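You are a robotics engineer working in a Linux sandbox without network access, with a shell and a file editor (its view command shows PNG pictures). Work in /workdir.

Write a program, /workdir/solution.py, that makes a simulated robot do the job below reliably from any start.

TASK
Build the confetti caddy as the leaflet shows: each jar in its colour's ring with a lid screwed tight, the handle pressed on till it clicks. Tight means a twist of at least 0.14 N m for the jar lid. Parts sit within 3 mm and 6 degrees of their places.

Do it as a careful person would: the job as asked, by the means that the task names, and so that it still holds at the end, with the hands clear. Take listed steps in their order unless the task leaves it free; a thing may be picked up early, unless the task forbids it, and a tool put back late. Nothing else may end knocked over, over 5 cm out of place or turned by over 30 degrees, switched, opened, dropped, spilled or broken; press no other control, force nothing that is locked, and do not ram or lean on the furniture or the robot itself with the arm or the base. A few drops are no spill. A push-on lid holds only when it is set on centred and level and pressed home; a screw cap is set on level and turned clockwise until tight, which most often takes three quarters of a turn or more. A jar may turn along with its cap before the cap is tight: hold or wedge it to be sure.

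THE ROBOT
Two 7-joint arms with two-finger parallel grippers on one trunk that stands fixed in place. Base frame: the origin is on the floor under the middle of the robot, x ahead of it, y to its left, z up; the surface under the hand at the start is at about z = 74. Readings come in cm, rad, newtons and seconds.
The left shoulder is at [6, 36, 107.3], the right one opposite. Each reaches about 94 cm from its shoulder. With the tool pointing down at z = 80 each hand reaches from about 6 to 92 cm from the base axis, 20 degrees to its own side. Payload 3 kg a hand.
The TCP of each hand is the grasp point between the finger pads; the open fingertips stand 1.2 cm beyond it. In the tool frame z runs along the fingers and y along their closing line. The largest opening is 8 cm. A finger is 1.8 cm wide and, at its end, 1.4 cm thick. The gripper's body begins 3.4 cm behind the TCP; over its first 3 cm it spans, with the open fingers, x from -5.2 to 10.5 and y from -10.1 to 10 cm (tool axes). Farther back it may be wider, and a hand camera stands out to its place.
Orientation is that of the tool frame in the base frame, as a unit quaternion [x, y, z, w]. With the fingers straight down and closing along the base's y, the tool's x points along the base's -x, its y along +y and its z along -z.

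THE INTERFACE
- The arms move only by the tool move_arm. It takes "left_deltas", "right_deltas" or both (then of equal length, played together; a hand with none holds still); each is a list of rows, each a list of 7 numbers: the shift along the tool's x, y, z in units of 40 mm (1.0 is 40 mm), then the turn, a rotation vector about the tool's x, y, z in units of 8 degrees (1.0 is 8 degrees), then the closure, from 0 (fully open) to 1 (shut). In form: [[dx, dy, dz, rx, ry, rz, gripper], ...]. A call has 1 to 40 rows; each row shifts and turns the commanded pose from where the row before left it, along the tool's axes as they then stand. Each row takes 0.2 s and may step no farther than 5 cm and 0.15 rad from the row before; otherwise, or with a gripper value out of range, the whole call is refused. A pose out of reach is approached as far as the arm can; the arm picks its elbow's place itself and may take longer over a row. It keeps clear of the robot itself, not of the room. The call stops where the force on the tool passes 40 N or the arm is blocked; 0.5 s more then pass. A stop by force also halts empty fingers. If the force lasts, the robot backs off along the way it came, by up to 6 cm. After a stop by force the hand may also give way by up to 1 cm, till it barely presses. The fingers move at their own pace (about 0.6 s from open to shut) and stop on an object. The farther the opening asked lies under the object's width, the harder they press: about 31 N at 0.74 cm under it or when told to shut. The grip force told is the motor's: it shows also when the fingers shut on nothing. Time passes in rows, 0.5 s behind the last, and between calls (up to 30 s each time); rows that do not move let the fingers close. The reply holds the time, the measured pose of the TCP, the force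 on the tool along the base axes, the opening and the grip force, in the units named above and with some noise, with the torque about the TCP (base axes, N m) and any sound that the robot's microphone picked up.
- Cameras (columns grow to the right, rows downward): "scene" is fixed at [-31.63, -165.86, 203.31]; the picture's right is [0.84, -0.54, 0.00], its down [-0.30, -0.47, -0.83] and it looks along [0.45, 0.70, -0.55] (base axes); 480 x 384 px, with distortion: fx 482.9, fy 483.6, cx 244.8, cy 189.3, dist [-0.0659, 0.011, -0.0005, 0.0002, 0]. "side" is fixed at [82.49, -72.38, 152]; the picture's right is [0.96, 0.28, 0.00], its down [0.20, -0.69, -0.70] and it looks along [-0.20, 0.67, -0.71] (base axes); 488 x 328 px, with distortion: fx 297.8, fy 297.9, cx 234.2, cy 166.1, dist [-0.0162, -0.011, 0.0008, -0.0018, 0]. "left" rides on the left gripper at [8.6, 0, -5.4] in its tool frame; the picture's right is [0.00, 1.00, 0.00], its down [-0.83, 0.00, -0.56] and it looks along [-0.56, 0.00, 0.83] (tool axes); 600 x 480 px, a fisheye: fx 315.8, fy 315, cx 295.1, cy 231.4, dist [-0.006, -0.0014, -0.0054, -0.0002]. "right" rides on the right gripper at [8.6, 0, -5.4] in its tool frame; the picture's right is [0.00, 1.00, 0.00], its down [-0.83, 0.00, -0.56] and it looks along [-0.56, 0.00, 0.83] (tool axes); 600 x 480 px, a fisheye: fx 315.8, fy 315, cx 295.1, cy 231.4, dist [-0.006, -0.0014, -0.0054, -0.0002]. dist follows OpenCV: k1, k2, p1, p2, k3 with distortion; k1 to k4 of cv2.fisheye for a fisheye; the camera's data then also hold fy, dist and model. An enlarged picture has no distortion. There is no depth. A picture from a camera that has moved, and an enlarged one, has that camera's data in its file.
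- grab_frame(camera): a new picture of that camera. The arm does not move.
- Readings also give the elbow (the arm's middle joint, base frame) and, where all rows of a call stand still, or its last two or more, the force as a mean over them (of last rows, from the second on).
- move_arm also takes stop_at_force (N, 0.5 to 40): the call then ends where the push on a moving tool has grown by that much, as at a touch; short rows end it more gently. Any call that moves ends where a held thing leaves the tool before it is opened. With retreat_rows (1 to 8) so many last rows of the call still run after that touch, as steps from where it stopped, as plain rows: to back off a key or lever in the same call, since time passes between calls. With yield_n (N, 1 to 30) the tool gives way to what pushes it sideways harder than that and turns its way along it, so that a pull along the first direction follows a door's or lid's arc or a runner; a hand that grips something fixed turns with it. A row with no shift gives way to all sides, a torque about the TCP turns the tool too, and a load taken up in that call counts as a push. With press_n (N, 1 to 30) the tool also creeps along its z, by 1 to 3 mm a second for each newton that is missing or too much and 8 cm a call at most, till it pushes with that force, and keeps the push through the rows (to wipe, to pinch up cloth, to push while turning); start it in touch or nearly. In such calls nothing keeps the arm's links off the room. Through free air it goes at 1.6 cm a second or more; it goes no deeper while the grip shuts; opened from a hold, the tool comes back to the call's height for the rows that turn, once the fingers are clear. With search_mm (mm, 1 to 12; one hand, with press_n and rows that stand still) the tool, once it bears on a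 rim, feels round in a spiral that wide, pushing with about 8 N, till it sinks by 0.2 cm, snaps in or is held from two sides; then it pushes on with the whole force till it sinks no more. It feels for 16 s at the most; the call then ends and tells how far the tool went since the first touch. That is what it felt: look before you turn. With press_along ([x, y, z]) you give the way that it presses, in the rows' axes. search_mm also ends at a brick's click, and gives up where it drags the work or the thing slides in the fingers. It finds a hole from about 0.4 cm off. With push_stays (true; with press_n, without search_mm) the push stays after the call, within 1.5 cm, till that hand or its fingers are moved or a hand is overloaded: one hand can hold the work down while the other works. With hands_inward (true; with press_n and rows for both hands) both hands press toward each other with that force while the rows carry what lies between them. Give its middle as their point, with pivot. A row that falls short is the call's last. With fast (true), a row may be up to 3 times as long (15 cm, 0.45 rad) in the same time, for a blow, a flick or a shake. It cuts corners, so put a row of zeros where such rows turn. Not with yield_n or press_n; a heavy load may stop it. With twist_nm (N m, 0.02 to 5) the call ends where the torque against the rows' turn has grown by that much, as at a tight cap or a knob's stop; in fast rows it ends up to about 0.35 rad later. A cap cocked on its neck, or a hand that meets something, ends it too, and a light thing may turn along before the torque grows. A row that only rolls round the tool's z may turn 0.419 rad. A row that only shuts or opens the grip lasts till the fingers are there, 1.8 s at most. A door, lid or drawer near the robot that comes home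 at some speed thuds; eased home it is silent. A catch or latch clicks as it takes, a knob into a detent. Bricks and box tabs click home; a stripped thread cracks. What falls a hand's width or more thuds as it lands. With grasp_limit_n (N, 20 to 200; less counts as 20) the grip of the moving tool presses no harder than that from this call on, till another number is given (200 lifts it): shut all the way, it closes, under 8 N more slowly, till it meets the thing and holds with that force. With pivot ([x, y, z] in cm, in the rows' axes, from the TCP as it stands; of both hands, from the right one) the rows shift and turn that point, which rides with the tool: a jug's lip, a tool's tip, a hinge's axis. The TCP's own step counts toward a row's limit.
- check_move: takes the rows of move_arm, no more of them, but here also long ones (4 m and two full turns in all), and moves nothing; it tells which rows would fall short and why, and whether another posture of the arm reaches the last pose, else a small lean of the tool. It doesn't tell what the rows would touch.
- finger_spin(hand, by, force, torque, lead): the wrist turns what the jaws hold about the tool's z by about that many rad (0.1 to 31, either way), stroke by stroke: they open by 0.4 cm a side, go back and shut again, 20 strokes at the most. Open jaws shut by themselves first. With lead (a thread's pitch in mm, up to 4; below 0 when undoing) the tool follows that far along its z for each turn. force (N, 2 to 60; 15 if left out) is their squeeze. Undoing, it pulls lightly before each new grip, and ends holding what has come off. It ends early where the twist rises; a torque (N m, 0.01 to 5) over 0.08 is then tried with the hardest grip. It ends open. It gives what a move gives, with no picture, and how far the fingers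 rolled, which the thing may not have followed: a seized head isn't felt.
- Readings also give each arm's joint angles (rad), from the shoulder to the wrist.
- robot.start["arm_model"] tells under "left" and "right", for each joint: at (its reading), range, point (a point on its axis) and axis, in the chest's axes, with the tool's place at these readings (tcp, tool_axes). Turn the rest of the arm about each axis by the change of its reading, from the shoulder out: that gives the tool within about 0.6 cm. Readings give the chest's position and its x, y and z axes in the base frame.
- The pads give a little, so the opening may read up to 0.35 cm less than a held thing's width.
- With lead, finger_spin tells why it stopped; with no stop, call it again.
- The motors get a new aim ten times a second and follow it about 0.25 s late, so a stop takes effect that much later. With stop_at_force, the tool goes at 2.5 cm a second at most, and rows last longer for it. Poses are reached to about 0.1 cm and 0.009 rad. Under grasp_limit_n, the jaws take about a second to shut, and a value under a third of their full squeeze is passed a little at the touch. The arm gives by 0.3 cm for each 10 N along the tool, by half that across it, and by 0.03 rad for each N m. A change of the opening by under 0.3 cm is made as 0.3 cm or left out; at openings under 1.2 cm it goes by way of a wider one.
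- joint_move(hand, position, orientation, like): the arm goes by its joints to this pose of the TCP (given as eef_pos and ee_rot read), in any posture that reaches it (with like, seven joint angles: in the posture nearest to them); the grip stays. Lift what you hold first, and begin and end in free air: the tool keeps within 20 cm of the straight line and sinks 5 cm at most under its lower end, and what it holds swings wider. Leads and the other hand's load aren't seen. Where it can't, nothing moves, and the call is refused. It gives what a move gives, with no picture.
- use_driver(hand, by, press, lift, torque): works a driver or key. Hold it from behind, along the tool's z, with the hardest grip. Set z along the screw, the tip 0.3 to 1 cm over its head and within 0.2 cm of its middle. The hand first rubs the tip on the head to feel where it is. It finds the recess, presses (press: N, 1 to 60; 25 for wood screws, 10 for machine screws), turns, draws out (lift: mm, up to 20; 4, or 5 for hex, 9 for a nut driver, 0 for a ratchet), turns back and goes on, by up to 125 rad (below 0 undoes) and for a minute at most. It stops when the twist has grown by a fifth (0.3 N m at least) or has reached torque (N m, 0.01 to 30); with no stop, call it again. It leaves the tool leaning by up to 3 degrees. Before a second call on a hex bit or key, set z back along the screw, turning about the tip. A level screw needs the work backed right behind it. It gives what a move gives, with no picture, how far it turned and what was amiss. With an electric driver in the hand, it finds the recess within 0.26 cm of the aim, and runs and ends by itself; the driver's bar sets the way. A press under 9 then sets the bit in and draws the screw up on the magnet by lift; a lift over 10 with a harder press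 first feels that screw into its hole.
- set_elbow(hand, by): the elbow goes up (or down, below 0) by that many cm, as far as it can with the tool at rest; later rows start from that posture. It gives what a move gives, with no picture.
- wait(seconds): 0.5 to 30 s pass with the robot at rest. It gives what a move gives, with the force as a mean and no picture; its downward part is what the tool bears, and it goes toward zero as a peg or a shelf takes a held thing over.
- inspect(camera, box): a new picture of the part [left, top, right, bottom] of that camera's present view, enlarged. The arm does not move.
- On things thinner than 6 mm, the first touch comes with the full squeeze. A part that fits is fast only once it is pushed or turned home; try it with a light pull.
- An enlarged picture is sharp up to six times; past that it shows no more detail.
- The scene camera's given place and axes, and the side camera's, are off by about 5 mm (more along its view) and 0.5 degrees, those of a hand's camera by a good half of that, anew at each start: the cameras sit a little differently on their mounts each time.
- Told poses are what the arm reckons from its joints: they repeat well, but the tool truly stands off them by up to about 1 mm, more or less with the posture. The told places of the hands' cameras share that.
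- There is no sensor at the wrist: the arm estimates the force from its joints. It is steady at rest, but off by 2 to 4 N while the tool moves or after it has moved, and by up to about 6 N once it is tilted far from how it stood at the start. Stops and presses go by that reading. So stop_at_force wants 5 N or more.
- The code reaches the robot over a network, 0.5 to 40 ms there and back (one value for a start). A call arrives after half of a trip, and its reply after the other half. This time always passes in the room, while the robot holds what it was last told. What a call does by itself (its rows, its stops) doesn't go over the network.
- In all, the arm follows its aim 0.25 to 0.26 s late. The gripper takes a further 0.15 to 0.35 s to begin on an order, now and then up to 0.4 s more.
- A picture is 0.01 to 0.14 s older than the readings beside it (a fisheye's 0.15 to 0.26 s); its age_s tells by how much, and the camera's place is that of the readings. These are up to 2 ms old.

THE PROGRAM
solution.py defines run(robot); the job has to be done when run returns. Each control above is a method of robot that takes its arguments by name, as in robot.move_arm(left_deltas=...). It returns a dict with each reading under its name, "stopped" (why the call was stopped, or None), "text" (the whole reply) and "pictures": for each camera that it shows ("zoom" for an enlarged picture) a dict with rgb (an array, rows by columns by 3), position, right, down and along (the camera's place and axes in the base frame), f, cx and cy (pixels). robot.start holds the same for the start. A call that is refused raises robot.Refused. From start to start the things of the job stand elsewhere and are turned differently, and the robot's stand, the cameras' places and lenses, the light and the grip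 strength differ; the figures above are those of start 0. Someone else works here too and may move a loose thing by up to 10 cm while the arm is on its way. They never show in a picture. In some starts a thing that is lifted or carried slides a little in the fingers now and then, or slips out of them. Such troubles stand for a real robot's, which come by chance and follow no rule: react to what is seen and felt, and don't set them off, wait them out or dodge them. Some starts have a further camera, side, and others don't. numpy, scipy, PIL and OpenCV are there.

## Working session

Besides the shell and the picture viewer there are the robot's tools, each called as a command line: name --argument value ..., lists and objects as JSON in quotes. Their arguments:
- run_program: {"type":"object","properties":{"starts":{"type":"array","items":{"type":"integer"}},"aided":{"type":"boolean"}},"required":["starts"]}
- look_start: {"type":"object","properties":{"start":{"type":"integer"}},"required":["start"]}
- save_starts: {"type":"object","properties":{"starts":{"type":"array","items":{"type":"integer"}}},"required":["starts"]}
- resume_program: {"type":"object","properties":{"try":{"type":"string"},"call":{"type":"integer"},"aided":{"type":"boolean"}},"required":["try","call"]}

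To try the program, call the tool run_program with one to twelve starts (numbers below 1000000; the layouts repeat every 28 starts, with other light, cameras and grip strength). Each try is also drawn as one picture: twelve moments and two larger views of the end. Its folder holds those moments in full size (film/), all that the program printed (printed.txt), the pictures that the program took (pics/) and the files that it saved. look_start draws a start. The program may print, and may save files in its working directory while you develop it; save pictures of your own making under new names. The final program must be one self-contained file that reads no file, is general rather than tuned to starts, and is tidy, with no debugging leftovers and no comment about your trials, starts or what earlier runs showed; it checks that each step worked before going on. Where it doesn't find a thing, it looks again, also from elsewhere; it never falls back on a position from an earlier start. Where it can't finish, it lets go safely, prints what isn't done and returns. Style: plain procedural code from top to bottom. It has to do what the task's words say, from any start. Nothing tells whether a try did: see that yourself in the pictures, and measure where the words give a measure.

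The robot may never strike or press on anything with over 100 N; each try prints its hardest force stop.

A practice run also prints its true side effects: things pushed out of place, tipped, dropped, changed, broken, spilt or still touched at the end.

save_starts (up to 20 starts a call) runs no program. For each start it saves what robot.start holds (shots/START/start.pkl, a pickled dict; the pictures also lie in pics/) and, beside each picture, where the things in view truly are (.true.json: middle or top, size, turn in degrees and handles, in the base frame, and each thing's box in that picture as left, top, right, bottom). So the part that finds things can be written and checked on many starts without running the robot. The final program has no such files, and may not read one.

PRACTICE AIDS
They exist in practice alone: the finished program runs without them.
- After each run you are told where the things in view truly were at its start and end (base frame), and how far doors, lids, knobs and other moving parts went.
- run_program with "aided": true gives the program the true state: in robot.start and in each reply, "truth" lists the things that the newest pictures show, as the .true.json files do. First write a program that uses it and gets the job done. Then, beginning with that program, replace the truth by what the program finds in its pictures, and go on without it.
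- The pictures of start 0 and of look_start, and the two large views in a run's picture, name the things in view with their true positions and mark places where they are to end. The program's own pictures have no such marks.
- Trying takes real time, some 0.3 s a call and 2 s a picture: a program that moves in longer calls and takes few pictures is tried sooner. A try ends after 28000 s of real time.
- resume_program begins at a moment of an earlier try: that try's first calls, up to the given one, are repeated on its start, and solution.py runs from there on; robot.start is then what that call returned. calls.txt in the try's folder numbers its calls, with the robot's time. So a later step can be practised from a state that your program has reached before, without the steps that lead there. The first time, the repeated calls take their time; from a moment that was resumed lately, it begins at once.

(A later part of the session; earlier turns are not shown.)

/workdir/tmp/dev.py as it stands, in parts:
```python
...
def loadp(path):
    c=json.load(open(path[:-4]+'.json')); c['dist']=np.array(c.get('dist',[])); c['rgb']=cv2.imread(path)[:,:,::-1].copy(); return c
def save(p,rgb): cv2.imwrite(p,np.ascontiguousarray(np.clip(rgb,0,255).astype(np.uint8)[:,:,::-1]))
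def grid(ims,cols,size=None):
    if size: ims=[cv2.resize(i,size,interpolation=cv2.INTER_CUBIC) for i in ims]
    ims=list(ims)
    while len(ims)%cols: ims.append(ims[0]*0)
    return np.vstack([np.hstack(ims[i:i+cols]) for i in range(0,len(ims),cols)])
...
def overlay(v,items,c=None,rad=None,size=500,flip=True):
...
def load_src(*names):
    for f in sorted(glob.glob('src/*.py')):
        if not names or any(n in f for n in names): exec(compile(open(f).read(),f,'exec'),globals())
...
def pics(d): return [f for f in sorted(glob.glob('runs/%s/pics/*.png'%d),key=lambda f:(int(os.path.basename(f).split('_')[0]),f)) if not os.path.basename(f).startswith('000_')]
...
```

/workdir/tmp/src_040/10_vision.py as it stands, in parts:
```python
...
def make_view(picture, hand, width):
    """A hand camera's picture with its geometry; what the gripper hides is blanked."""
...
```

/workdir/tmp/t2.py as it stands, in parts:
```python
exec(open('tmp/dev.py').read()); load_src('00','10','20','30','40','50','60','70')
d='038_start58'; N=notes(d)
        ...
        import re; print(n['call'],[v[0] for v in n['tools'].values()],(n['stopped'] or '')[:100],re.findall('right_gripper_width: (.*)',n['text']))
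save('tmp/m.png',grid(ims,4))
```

run_program --starts '[85,87,94,108,60,62,65,69]'

```text
start 85: the program ran to its end; ended at 2572 s after 1072 calls; force stops 0; side effects: none; picture: runs/040_start85/film.png
truly, at the start (base frame, cm): wooden pillar middle [60.9, 33.8, 77.5], turned -90.0 degrees; wooden pillar middle [60.9, 28.6, 77.5], turned -90.0 degrees; wooden pillar middle [60.9, 23.4, 77.5], turned -90.0 degrees; wooden pillar middle [59.9, 8.2, 77.2], turned -56.0 degrees; well plate middle [74.4, 25.0, 77.4], turned -90.0 degrees; white confetti jar middle [77.6, -33.7, 79.2], turned 0.0 degrees; gold confetti jar middle [52.9, -24.3, 79.2], turned -6.0 degrees; silver confetti jar middle [75.5, -25.9, 79.2], turned -168.0 degrees; pink confetti jar middle [69.8, -30.8, 79.2], turned -94.0 degrees; blue confetti jar middle [87.7, -21.8, 77.2], turned 119.0 degrees; green confetti jar middle [68.1, -36.1, 79.2], turned -9.0 degrees; confetti scoop middle [53.6, 27.5, 80.0], turned -90.0 degrees; picker pen middle [53.6, 33.5, 80.4], turned -90.0 degrees; jar lid middle [47.9, -36.7, 75.2], turned 48.0 degrees; jar lid middle [53.6, -33.7, 75.5], turned 90.0 degrees; jar lid middle [53.6, -41.9, 75.5], turned 90.0 degrees
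truly, at the end (base frame, cm): wooden pillar middle [64.6, 6.2, 78.1], turned 46.0 degrees; wooden pillar middle [64.5, -15.2, 78.1], turned 121.0 degrees; wooden pillar middle [73.6, 5.3, 78.1], turned -13.0 degrees; wooden pillar middle [73.5, -14.3, 78.1], turned -85.0 degrees; well plate middle [69.0, -4.5, 81.0], turned -91.0 degrees; white confetti jar middle [65.7, 1.7, 81.0], turned -11.0 degrees; gold confetti jar middle [65.5, -4.4, 81.0], turned -28.0 degrees; silver confetti jar middle [65.6, -10.8, 81.0], turned -60.0 degrees; pink confetti jar middle [72.5, 1.6, 81.0], turned 3.0 degrees; blue confetti jar middle [72.4, -4.6, 81.0], turned 105.0 degrees; green confetti jar middle [72.3, -10.7, 81.0], turned 10.0 degrees; confetti scoop middle [69.1, 6.1, 80.8], turned 150.0 degrees; picker pen middle [69.0, -15.1, 81.2], turned 42.0 degrees; jar lid middle [65.6, -10.8, 85.2], turned 82.0 degrees; jar lid middle [72.3, -10.7, 85.2], turned -72.0 degrees; jar lid middle [65.5, -4.4, 85.2], turned -38.0 degrees
Looking again: the lid is not where it was
Looking again: the right arm did not get to its aim: stopped in row 20 (right hand): the held thing left the tool; the commanded pose is now th
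Looking again: the left arm did not get to its aim: stopped in row 38 (left hand): the held thing left the tool; the commanded pose is now the
Looking again: no part for the silver lid is in sight and in reach
Looking again: the left arm did not get to its aim: stopped in row 14 (left hand): the held thing left the tool; the commanded pose is now the
Looking again: the pen does not sit in the fingers as it should
The caddy is built.

start 87: the program ran to its end; ended at 1803 s after 691 calls; force stops 0; side effects: none; picture: runs/040_start87/film.png
truly, at the start (base frame, cm): wooden pillar middle [52.3, 40.0, 77.2], turned -171.0 degrees; wooden pillar middle [59.4, 38.7, 77.2], turned -18.0 degrees; wooden pillar middle [55.9, 38.4, 77.5], turned -90.0 degrees; wooden pillar middle [46.7, 26.8, 77.2], turned 70.0 degrees; well plate middle [69.4, 40.0, 77.4], turned -90.0 degrees; white confetti jar middle [72.6, -18.7, 79.2], turned 0.0 degrees; gold confetti jar middle [69.3, -5.7, 79.2], turned -170.0 degrees; silver confetti jar middle [72.6, -26.9, 79.2], turned 0.0 degrees; pink confetti jar middle [63.4, -21.2, 79.2], turned 151.0 degrees; blue confetti jar middle [81.6, -4.9, 77.9], turned 70.0 degrees; green confetti jar middle [57.1, -31.3, 79.2], turned 156.0 degrees; confetti scoop middle [48.6, 42.5, 80.0], turned -90.0 degrees; picker pen middle [48.6, 48.5, 80.4], turned -90.0 degrees; jar lid middle [44.5, -7.7, 75.5], turned 56.0 degrees; jar lid middle [48.6, -18.7, 75.5], turned 90.0 degrees; jar lid middle [49.2, -25.0, 75.5], turned -167.0 degrees
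truly, at the end (base frame, cm): wooden pillar middle [59.5, 21.3, 78.1], turned 175.0 degrees; wooden pillar middle [68.5, 20.3, 78.1], turned -33.0 degrees; wooden pillar middle [59.2, -0.1, 78.1], turned -102.0 degrees; wooden pillar middle [68.3, 0.7, 78.1], turned -156.0 degrees; well plate middle [63.8, 10.5, 81.0], turned -91.0 degrees; white confetti jar middle [60.6, 16.8, 81.0], turned 109.0 degrees; gold confetti jar middle [60.4, 10.6, 81.0], turned -165.0 degrees; silver confetti jar middle [60.4, 4.4, 81.0], turned -169.0 degrees; pink confetti jar middle [67.4, 16.7, 81.0], turned -120.0 degrees; blue confetti jar middle [67.3, 10.5, 81.0], turned 179.0 degrees; green confetti jar middle [67.2, 4.3, 81.0], turned -42.0 degrees; confetti scoop middle [63.9, 21.1, 80.8], turned -31.0 degrees; picker pen middle [63.7, 0.0, 81.2], turned 179.0 degrees; jar lid middle [67.2, 4.3, 85.2], turned -111.0 degrees; jar lid middle [60.6, 16.8, 85.2], turned -137.0 degrees; jar lid middle [60.4, 4.4, 85.2], turned 68.0 degrees
The caddy is built.

start 94: the program ran to its end; ended at 2058 s after 803 calls; force stops 0; side effects: none; picture: runs/040_start94/film.png
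truly, at the start (base frame, cm): wooden pillar middle [50.9, 38.8, 77.5], turned -90.0 degrees; wooden pillar middle [54.7, 27.5, 77.2], turned -113.0 degrees; wooden pillar middle [48.2, 27.0, 77.2], turned -132.0 degrees; wooden pillar middle [41.1, 45.7, 76.4], turned -79.0 degrees; well plate middle [64.4, 30.0, 77.4], turned -90.0 degrees; white confetti jar middle [66.1, -23.2, 79.2], turned 86.0 degrees; gold confetti jar middle [46.8, -17.8, 79.2], turned -48.0 degrees; silver confetti jar middle [67.6, -36.9, 79.2], turned 0.0 degrees; pink confetti jar middle [55.1, -30.7, 79.2], turned -14.0 degrees; blue confetti jar middle [76.2, -21.3, 76.5], turned -89.0 degrees; green confetti jar middle [66.1, -31.3, 79.2], turned 88.0 degrees; confetti scoop middle [43.6, 32.5, 80.0], turned -90.0 degrees; picker pen middle [43.6, 38.5, 80.4], turned -90.0 degrees; jar lid middle [38.2, -22.0, 75.3], turned -4.0 degrees; jar lid middle [53.7, -38.9, 75.5], turned 108.0 degrees; jar lid middle [43.6, -36.9, 75.5], turned 90.0 degrees
truly, at the end (base frame, cm): wooden pillar middle [54.4, -10.1, 78.1], turned 30.0 degrees; wooden pillar middle [63.4, -9.2, 78.1], turned -112.0 degrees; wooden pillar middle [63.4, 10.4, 78.1], turned -131.0 degrees; wooden pillar middle [54.4, 11.3, 78.1], turned -138.0 degrees; well plate middle [58.9, 0.7, 81.0], turned -90.0 degrees; white confetti jar middle [55.5, 6.8, 81.0], turned -7.0 degrees; gold confetti jar middle [55.4, 0.6, 81.0], turned -97.0 degrees; silver confetti jar middle [55.4, -5.7, 81.0], turned 106.0 degrees; pink confetti jar middle [62.3, 6.8, 81.0], turned -65.0 degrees; blue confetti jar middle [62.3, 0.5, 81.0], turned -158.0 degrees; green confetti jar middle [62.3, -5.6, 81.0], turned 98.0 degrees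; confetti scoop middle [58.9, 11.2, 80.8], turned 153.0 degrees; picker pen middle [58.8, -10.0, 81.2], turned 179.0 degrees; jar lid middle [55.4, -5.7, 85.2], turned 105.0 degrees; jar lid middle [55.4, 0.6, 85.2], turned -116.0 degrees; jar lid middle [55.5, 6.8, 85.2], turned -136.0 degrees
Looking again: the right arm did not get to its aim: stopped in row 5 (right hand): the held thing left the tool; the commanded pose is now the
Looking again: the lid is not where it was
Looking again: the scoop did not come along
The caddy is built.

start 108: the program ran to its end; ended at 1832 s after 716 calls; force stops 0; side effects: none; picture: runs/040_start108/film.png
truly, at the start (base frame, cm): wooden pillar middle [55.9, 43.8, 77.5], turned -90.0 degrees; wooden pillar middle [59.1, 34.2, 77.2], turned -150.0 degrees; wooden pillar middle [51.1, 33.2, 75.6], turned -95.0 degrees; wooden pillar middle [52.6, 27.6, 77.2], turned -162.0 degrees; well plate middle [69.4, 35.0, 77.4], turned -90.0 degrees; white confetti jar middle [72.6, -23.7, 79.2], turned 0.0 degrees; gold confetti jar middle [68.1, -15.5, 79.2], turned 1.0 degrees; silver confetti jar middle [72.6, -31.9, 79.2], turned 0.0 degrees; pink confetti jar middle [67.0, -31.5, 79.2], turned -177.0 degrees; blue confetti jar middle [81.2, -15.1, 76.3], turned 89.0 degrees; green confetti jar middle [65.9, -25.5, 79.2], turned 107.0 degrees; confetti scoop middle [48.6, 37.5, 80.0], turned -90.0 degrees; picker pen middle [48.6, 43.5, 80.4], turned -90.0 degrees; jar lid middle [41.8, -25.9, 74.7], turned -59.0 degrees; jar lid middle [50.2, -24.6, 75.5], turned -59.0 degrees; jar lid middle [49.2, -34.6, 75.5], turned -1.0 degrees
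truly, at the end (base frame, cm): wooden pillar middle [59.2, -5.1, 78.1], turned 51.0 degrees; wooden pillar middle [68.4, 15.3, 78.1], turned -166.0 degrees; wooden pillar middle [59.4, 16.3, 78.1], turned 117.0 degrees; wooden pillar middle [68.2, -4.3, 78.1], turned 47.0 degrees; well plate middle [63.8, 5.5, 81.0], turned -91.0 degrees; white confetti jar middle [60.5, 11.8, 81.0], turned 156.0 degrees; gold confetti jar middle [60.4, 5.6, 81.0], turned 35.0 degrees; silver confetti jar middle [60.3, -0.6, 81.0], turned 36.0 degrees; pink confetti jar middle [67.3, 11.7, 81.0], turned -22.0 degrees; blue confetti jar middle [67.2, 5.5, 81.0], turned -155.0 degrees; green confetti jar middle [67.2, -0.7, 81.0], turned -101.0 degrees; confetti scoop middle [63.9, 16.1, 80.8], turned 150.0 degrees; picker pen middle [63.7, -5.0, 81.2], turned 179.0 degrees; jar lid middle [60.5, 11.8, 85.2], turned 172.0 degrees; jar lid middle [67.2, -0.7, 85.2], turned 169.0 degrees; jar lid middle [60.3, -0.6, 85.2], turned -177.0 degrees
The caddy is built.

start 60: the program ran to its end; ended at 1705 s after 742 calls; force stops 0; side effects: none; picture: runs/040_start60/film.png
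truly, at the start (base frame, cm): wooden pillar middle [70.9, 33.8, 77.5], turned -90.0 degrees; wooden pillar middle [70.9, 28.6, 77.5], turned -90.0 degrees; wooden pillar middle [70.9, 23.4, 77.5], turned -90.0 degrees; wooden pillar middle [59.3, 12.7, 77.2], turned 155.0 degrees; well plate middle [84.4, 25.0, 77.4], turned -90.0 degrees; white confetti jar middle [56.9, -38.1, 78.4], turned 28.0 degrees; gold confetti jar middle [87.6, -27.8, 79.2], turned -170.0 degrees; silver confetti jar middle [87.6, -41.9, 79.2], turned 0.0 degrees; pink confetti jar middle [79.9, -39.3, 79.2], turned -16.0 degrees; blue confetti jar middle [88.5, -34.5, 79.2], turned 93.0 degrees; green confetti jar middle [79.4, -33.7, 79.2], turned 0.0 degrees; confetti scoop middle [63.6, 27.5, 80.0], turned -90.0 degrees; picker pen middle [63.6, 33.5, 80.4], turned -90.0 degrees; jar lid middle [60.5, -23.4, 75.5], turned 150.0 degrees; jar lid middle [64.4, -36.7, 75.5], turned 76.0 degrees; jar lid middle [67.9, -44.9, 75.5], turned -5.0 degrees
truly, at the end (base frame, cm): wooden pillar middle [74.4, 6.3, 78.1], turned 45.0 degrees; wooden pillar middle [74.3, -15.1, 78.1], turned 102.0 degrees; wooden pillar middle [83.4, 5.4, 78.1], turned 76.0 degrees; wooden pillar middle [83.3, -14.2, 78.1], turned 141.0 degrees; well plate middle [78.8, -4.4, 81.0], turned -91.0 degrees; white confetti jar middle [75.5, 1.8, 81.0], turned 14.0 degrees; gold confetti jar middle [75.4, -4.4, 81.0], turned -171.0 degrees; silver confetti jar middle [75.3, -10.5, 81.0], turned 54.0 degrees; pink confetti jar middle [82.3, 1.8, 81.0], turned 29.0 degrees; blue confetti jar middle [82.3, -4.5, 81.0], turned 108.0 degrees; green confetti jar middle [82.1, -10.7, 81.0], turned 55.0 degrees;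 confetti scoop middle [78.9, 6.2, 80.8], turned 30.0 degrees; picker pen middle [78.8, -15.0, 81.2], turned -76.0 degrees; jar lid middle [82.3, -4.5, 85.2], turned 149.0 degrees; jar lid middle [75.5, 1.8, 85.2], turned 167.0 degrees; jar lid middle [75.3, -10.5, 85.2], turned -153.0 degrees
The caddy is built.

start 62: the program ran to its end; ended at 1602 s after 670 calls; force stops 0; side effects: none; picture: runs/040_start62/film.png
truly, at the start (base frame, cm): wooden pillar middle [57.4, 29.4, 77.2], turned 172.0 degrees; wooden pillar middle [60.9, 33.6, 77.5], turned -90.0 degrees; wooden pillar middle [63.3, 28.3, 77.2], turned -157.0 degrees; wooden pillar middle [50.0, 23.9, 77.2], turned 128.0 degrees; well plate middle [74.4, 30.0, 77.4], turned -90.0 degrees; white confetti jar middle [79.7, -25.8, 79.2], turned 4.0 degrees; gold confetti jar middle [80.8, -14.3, 79.2], turned 64.0 degrees; silver confetti jar middle [63.6, -16.6, 79.2], turned 95.0 degrees; pink confetti jar middle [66.4, -35.0, 79.2], turned 36.0 degrees; blue confetti jar middle [69.7, -17.2, 79.2], turned -91.0 degrees; green confetti jar middle [73.9, -27.0, 79.2], turned -63.0 degrees; confetti scoop middle [53.6, 32.5, 80.0], turned -90.0 degrees; picker pen middle [53.6, 38.5, 80.4], turned -90.0 degrees; jar lid middle [55.0, -18.9, 75.5], turned -131.0 degrees; jar lid middle [73.0, -38.4, 75.5], turned 178.0 degrees; jar lid middle [58.2, -34.8, 75.5], turned -114.0 degrees
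truly, at the end (base frame, cm): wooden pillar middle [73.5, 10.4, 78.1], turned -155.0 degrees; wooden pillar middle [64.5, 11.3, 78.1], turned 76.0 degrees; wooden pillar middle [73.4, -9.2, 78.1], turned -65.0 degrees; wooden pillar middle [64.4, -10.0, 78.1], turned 173.0 degrees; well plate middle [69.0, 0.7, 81.0], turned -90.0 degrees; white confetti jar middle [65.6, 6.8, 81.0], turned -16.0 degrees; gold confetti jar middle [65.6, 0.6, 81.0], turned 44.0 degrees; silver confetti jar middle [65.5, -5.5, 81.0], turned 122.0 degrees; pink confetti jar middle [72.4, 6.8, 81.0], turned 144.0 degrees; blue confetti jar middle [72.4, 0.6, 81.0], turned -107.0 degrees; green confetti jar middle [72.3, -5.5, 81.0], turned -78.0 degrees; confetti scoop middle [69.0, 11.3, 80.8], turned 151.0 degrees; picker pen middle [68.9, -9.9, 81.2], turned 123.0 degrees; jar lid middle [72.5, 6.8, 85.2], turned 37.0 degrees; jar lid middle [65.6, 6.8, 85.2], turned 16.0 degrees; jar lid middle [72.3, -5.5, 85.2], turned 150.0 degrees
The caddy is built.

start 65: the program ran to its end; ended at 2138 s after 895 calls; force stops 0; side effects: none; picture: runs/040_start65/film.png
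truly, at the start (base frame, cm): wooden pillar middle [65.9, 38.8, 77.5], turned -90.0 degrees; wooden pillar middle [70.4, 27.3, 77.2], turned 136.0 degrees; wooden pillar middle [65.9, 28.4, 77.5], turned -90.0 degrees; wooden pillar middle [62.4, 23.0, 77.2], turned 163.0 degrees; well plate middle [79.4, 30.0, 77.4], turned -90.0 degrees; white confetti jar middle [82.6, -28.7, 79.2], turned 0.0 degrees; gold confetti jar middle [77.0, -15.8, 79.2], turned 86.0 degrees; silver confetti jar middle [85.0, -39.3, 79.2], turned 40.0 degrees; pink confetti jar middle [74.3, -33.2, 79.2], turned 145.0 degrees; blue confetti jar middle [62.3, -13.7, 79.2], turned 82.0 degrees; green confetti jar middle [76.5, -26.1, 79.2], turned -35.0 degrees; confetti scoop middle [58.6, 32.5, 80.0], turned -90.0 degrees; picker pen middle [58.6, 38.5, 80.4], turned -90.0 degrees; jar lid middle [53.0, -30.4, 75.2], turned 53.0 degrees; jar lid middle [59.3, -24.7, 75.5], turned -81.0 degrees; jar lid middle [58.8, -38.9, 75.5], turned 118.0 degrees
truly, at the end (base frame, cm): wooden pillar middle [69.4, 11.2, 78.1], turned 45.0 degrees; wooden pillar middle [78.4, 10.3, 78.1], turned 149.0 degrees; wooden pillar middle [69.4, -10.2, 78.1], turned 0.0 degrees; wooden pillar middle [78.4, -9.3, 78.1], turned 70.0 degrees; well plate middle [73.9, 0.5, 81.0], turned -90.0 degrees; white confetti jar middle [70.5, 6.7, 81.0], turned -155.0 degrees; gold confetti jar middle [70.5, 0.5, 81.0], turned -106.0 degrees; silver confetti jar middle [70.6, -5.8, 81.0], turned 124.0 degrees; pink confetti jar middle [77.3, 6.8, 81.0], turned -122.0 degrees; blue confetti jar middle [77.3, 0.6, 81.0], turned 64.0 degrees; green confetti jar middle [77.4, -5.7, 81.0], turned 47.0 degrees; confetti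 scoop middle [74.0, 11.1, 80.8], turned 150.0 degrees; picker pen middle [73.9, -10.1, 81.2], turned -59.0 degrees; jar lid middle [70.6, -5.8, 85.2], turned -1.0 degrees; jar lid middle [77.3, 6.8, 85.2], turned 71.0 degrees; jar lid middle [70.5, 0.5, 85.2], turned -53.0 degrees
Looking again: the right arm did not get to its aim: stopped in row 12 (right hand): the held thing left the tool; the commanded pose is now th
Looking again: the right arm did not get to its aim: stopped in row 9 (right hand): the held thing left the tool; the commanded pose is now the
Looking again: the right arm did not get to its aim: stopped in row 9 (right hand): the held thing left the tool; the commanded pose is now the
Looking again: the white jar does not sit in the fingers as it should
Looking again: the right arm did not get to its aim: stopped in row 20 (right hand): the held thing left the tool; the commanded pose is now th
The caddy is built.

start 69: the program ran to its end; ended at 1610 s after 674 calls; force stops 0; side effects: none; picture: runs/040_start69/film.png
truly, at the start (base frame, cm): wooden pillar middle [55.9, 48.8, 77.5], turned -90.0 degrees; wooden pillar middle [55.9, 43.6, 77.5], turned -90.0 degrees; wooden pillar middle [55.9, 38.4, 77.5], turned -90.0 degrees; wooden pillar middle [46.6, 18.7, 77.2], turned -58.0 degrees; well plate middle [69.4, 40.0, 77.4], turned -90.0 degrees; white confetti jar middle [53.9, -12.8, 79.2], turned 132.0 degrees; gold confetti jar middle [74.3, -12.1, 79.2], turned -114.0 degrees; silver confetti jar middle [72.6, -26.9, 79.2], turned 0.0 degrees; pink confetti jar middle [64.4, -26.9, 79.2], turned 0.0 degrees; blue confetti jar middle [75.8, -5.1, 79.2], turned 131.0 degrees; green confetti jar middle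 [67.1, -18.7, 79.2], turned 2.0 degrees; confetti scoop middle [48.6, 42.5, 80.0], turned -90.0 degrees; picker pen middle [48.6, 48.5, 80.4], turned -90.0 degrees; jar lid middle [46.9, -8.3, 75.5], turned 170.0 degrees; jar lid middle [48.6, -18.7, 75.5], turned 90.0 degrees; jar lid middle [61.3, -19.8, 75.5], turned 22.0 degrees
truly, at the end (base frame, cm): wooden pillar middle [59.5, 21.3, 78.1], turned 46.0 degrees; wooden pillar middle [59.4, -0.1, 78.1], turned 63.0 degrees; wooden pillar middle [68.4, 20.4, 78.1], turned -13.0 degrees; wooden pillar middle [68.4, 0.8, 78.1], turned -59.0 degrees; well plate middle [63.9, 10.6, 81.0], turned -90.0 degrees; white confetti jar middle [60.6, 16.8, 81.0], turned -68.0 degrees; gold confetti jar middle [60.5, 10.5, 81.0], turned 47.0 degrees; silver confetti jar middle [60.6, 4.4, 81.0], turned 16.0 degrees; pink confetti jar middle [67.4, 16.8, 81.0], turned -154.0 degrees; blue confetti jar middle [67.2, 10.5, 81.0], turned 13.0 degrees; green confetti jar middle [67.2, 4.3, 81.0], turned 57.0 degrees; confetti scoop middle [64.0, 21.3, 80.8], turned -29.0 degrees; picker pen middle [63.9, 0.1, 81.2], turned -180.0 degrees; jar lid middle [67.2, 10.5, 85.2], turned 81.0 degrees; jar lid middle [60.5, 10.5, 85.2], turned -78.0 degrees; jar lid middle [67.2, 4.3, 85.2], turned -104.0 degrees
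The caddy is built.
```

```bash
cd /workdir && export OMP_NUM_THREADS=1 && ls runs/040_start85 runs/040_start85/film | tr '\n' ' '; grep -n -m3 finger_spin runs/040_start85/calls.txt | cut -c1-300; grep -c . runs/040_start85/calls.txt; grep -iE 'snap|click|thud' runs/040_start85/calls.txt | head -3 | cut -c1-200
cat > tmp/ends.py <<'E'
import sys; tag=sys.argv[1]
exec(open('tmp/dev.py').read()); load_src('00','10','20')
from scipy.optimize import least_squares
ims=[]
for d in sorted(glob.glob('runs/%s_*'%tag)):
    d=os.path.basename(d); P=pics(d)[-12:]; V=[make_view(loadp(f),'left' if 'left' in f else 'right',8) for f in P]
    E=np.array([v['eye'] for v in V]); c=np.array([E[:,0].max()+8.6+4,E[:,1].mean(),82.])
    near=sorted(V,key=lambda v:np.linalg.norm(v['eye']-c))[:2]
    for v in near:
        im=np.ascontiguousarray(overlay(v,[],c,13,400)); cv2.putText(im,d[9:],(5,25),0,.9,(255,255,0),2); ims.append(im)
save('tmp/m.png',grid(ims,4))
E
python tmp/ends.py 040
```

```text
runs/040_start85: calls.txt film film.png pics printed.txt solution.py  runs/040_start85/film: 00_0s.png 01_51s.png 02_167s.png 03_244s.png 04_357s.png 05_593s.png 06_847s.png 07_1331s.png 08_1563s.png 09_1847s.png 10_2282s.png 11_2572s.png 359:359 921.0 s finger_spin
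442:442 1127.7 s finger_spin
490:490 1264.5 s finger_spin
1072
```

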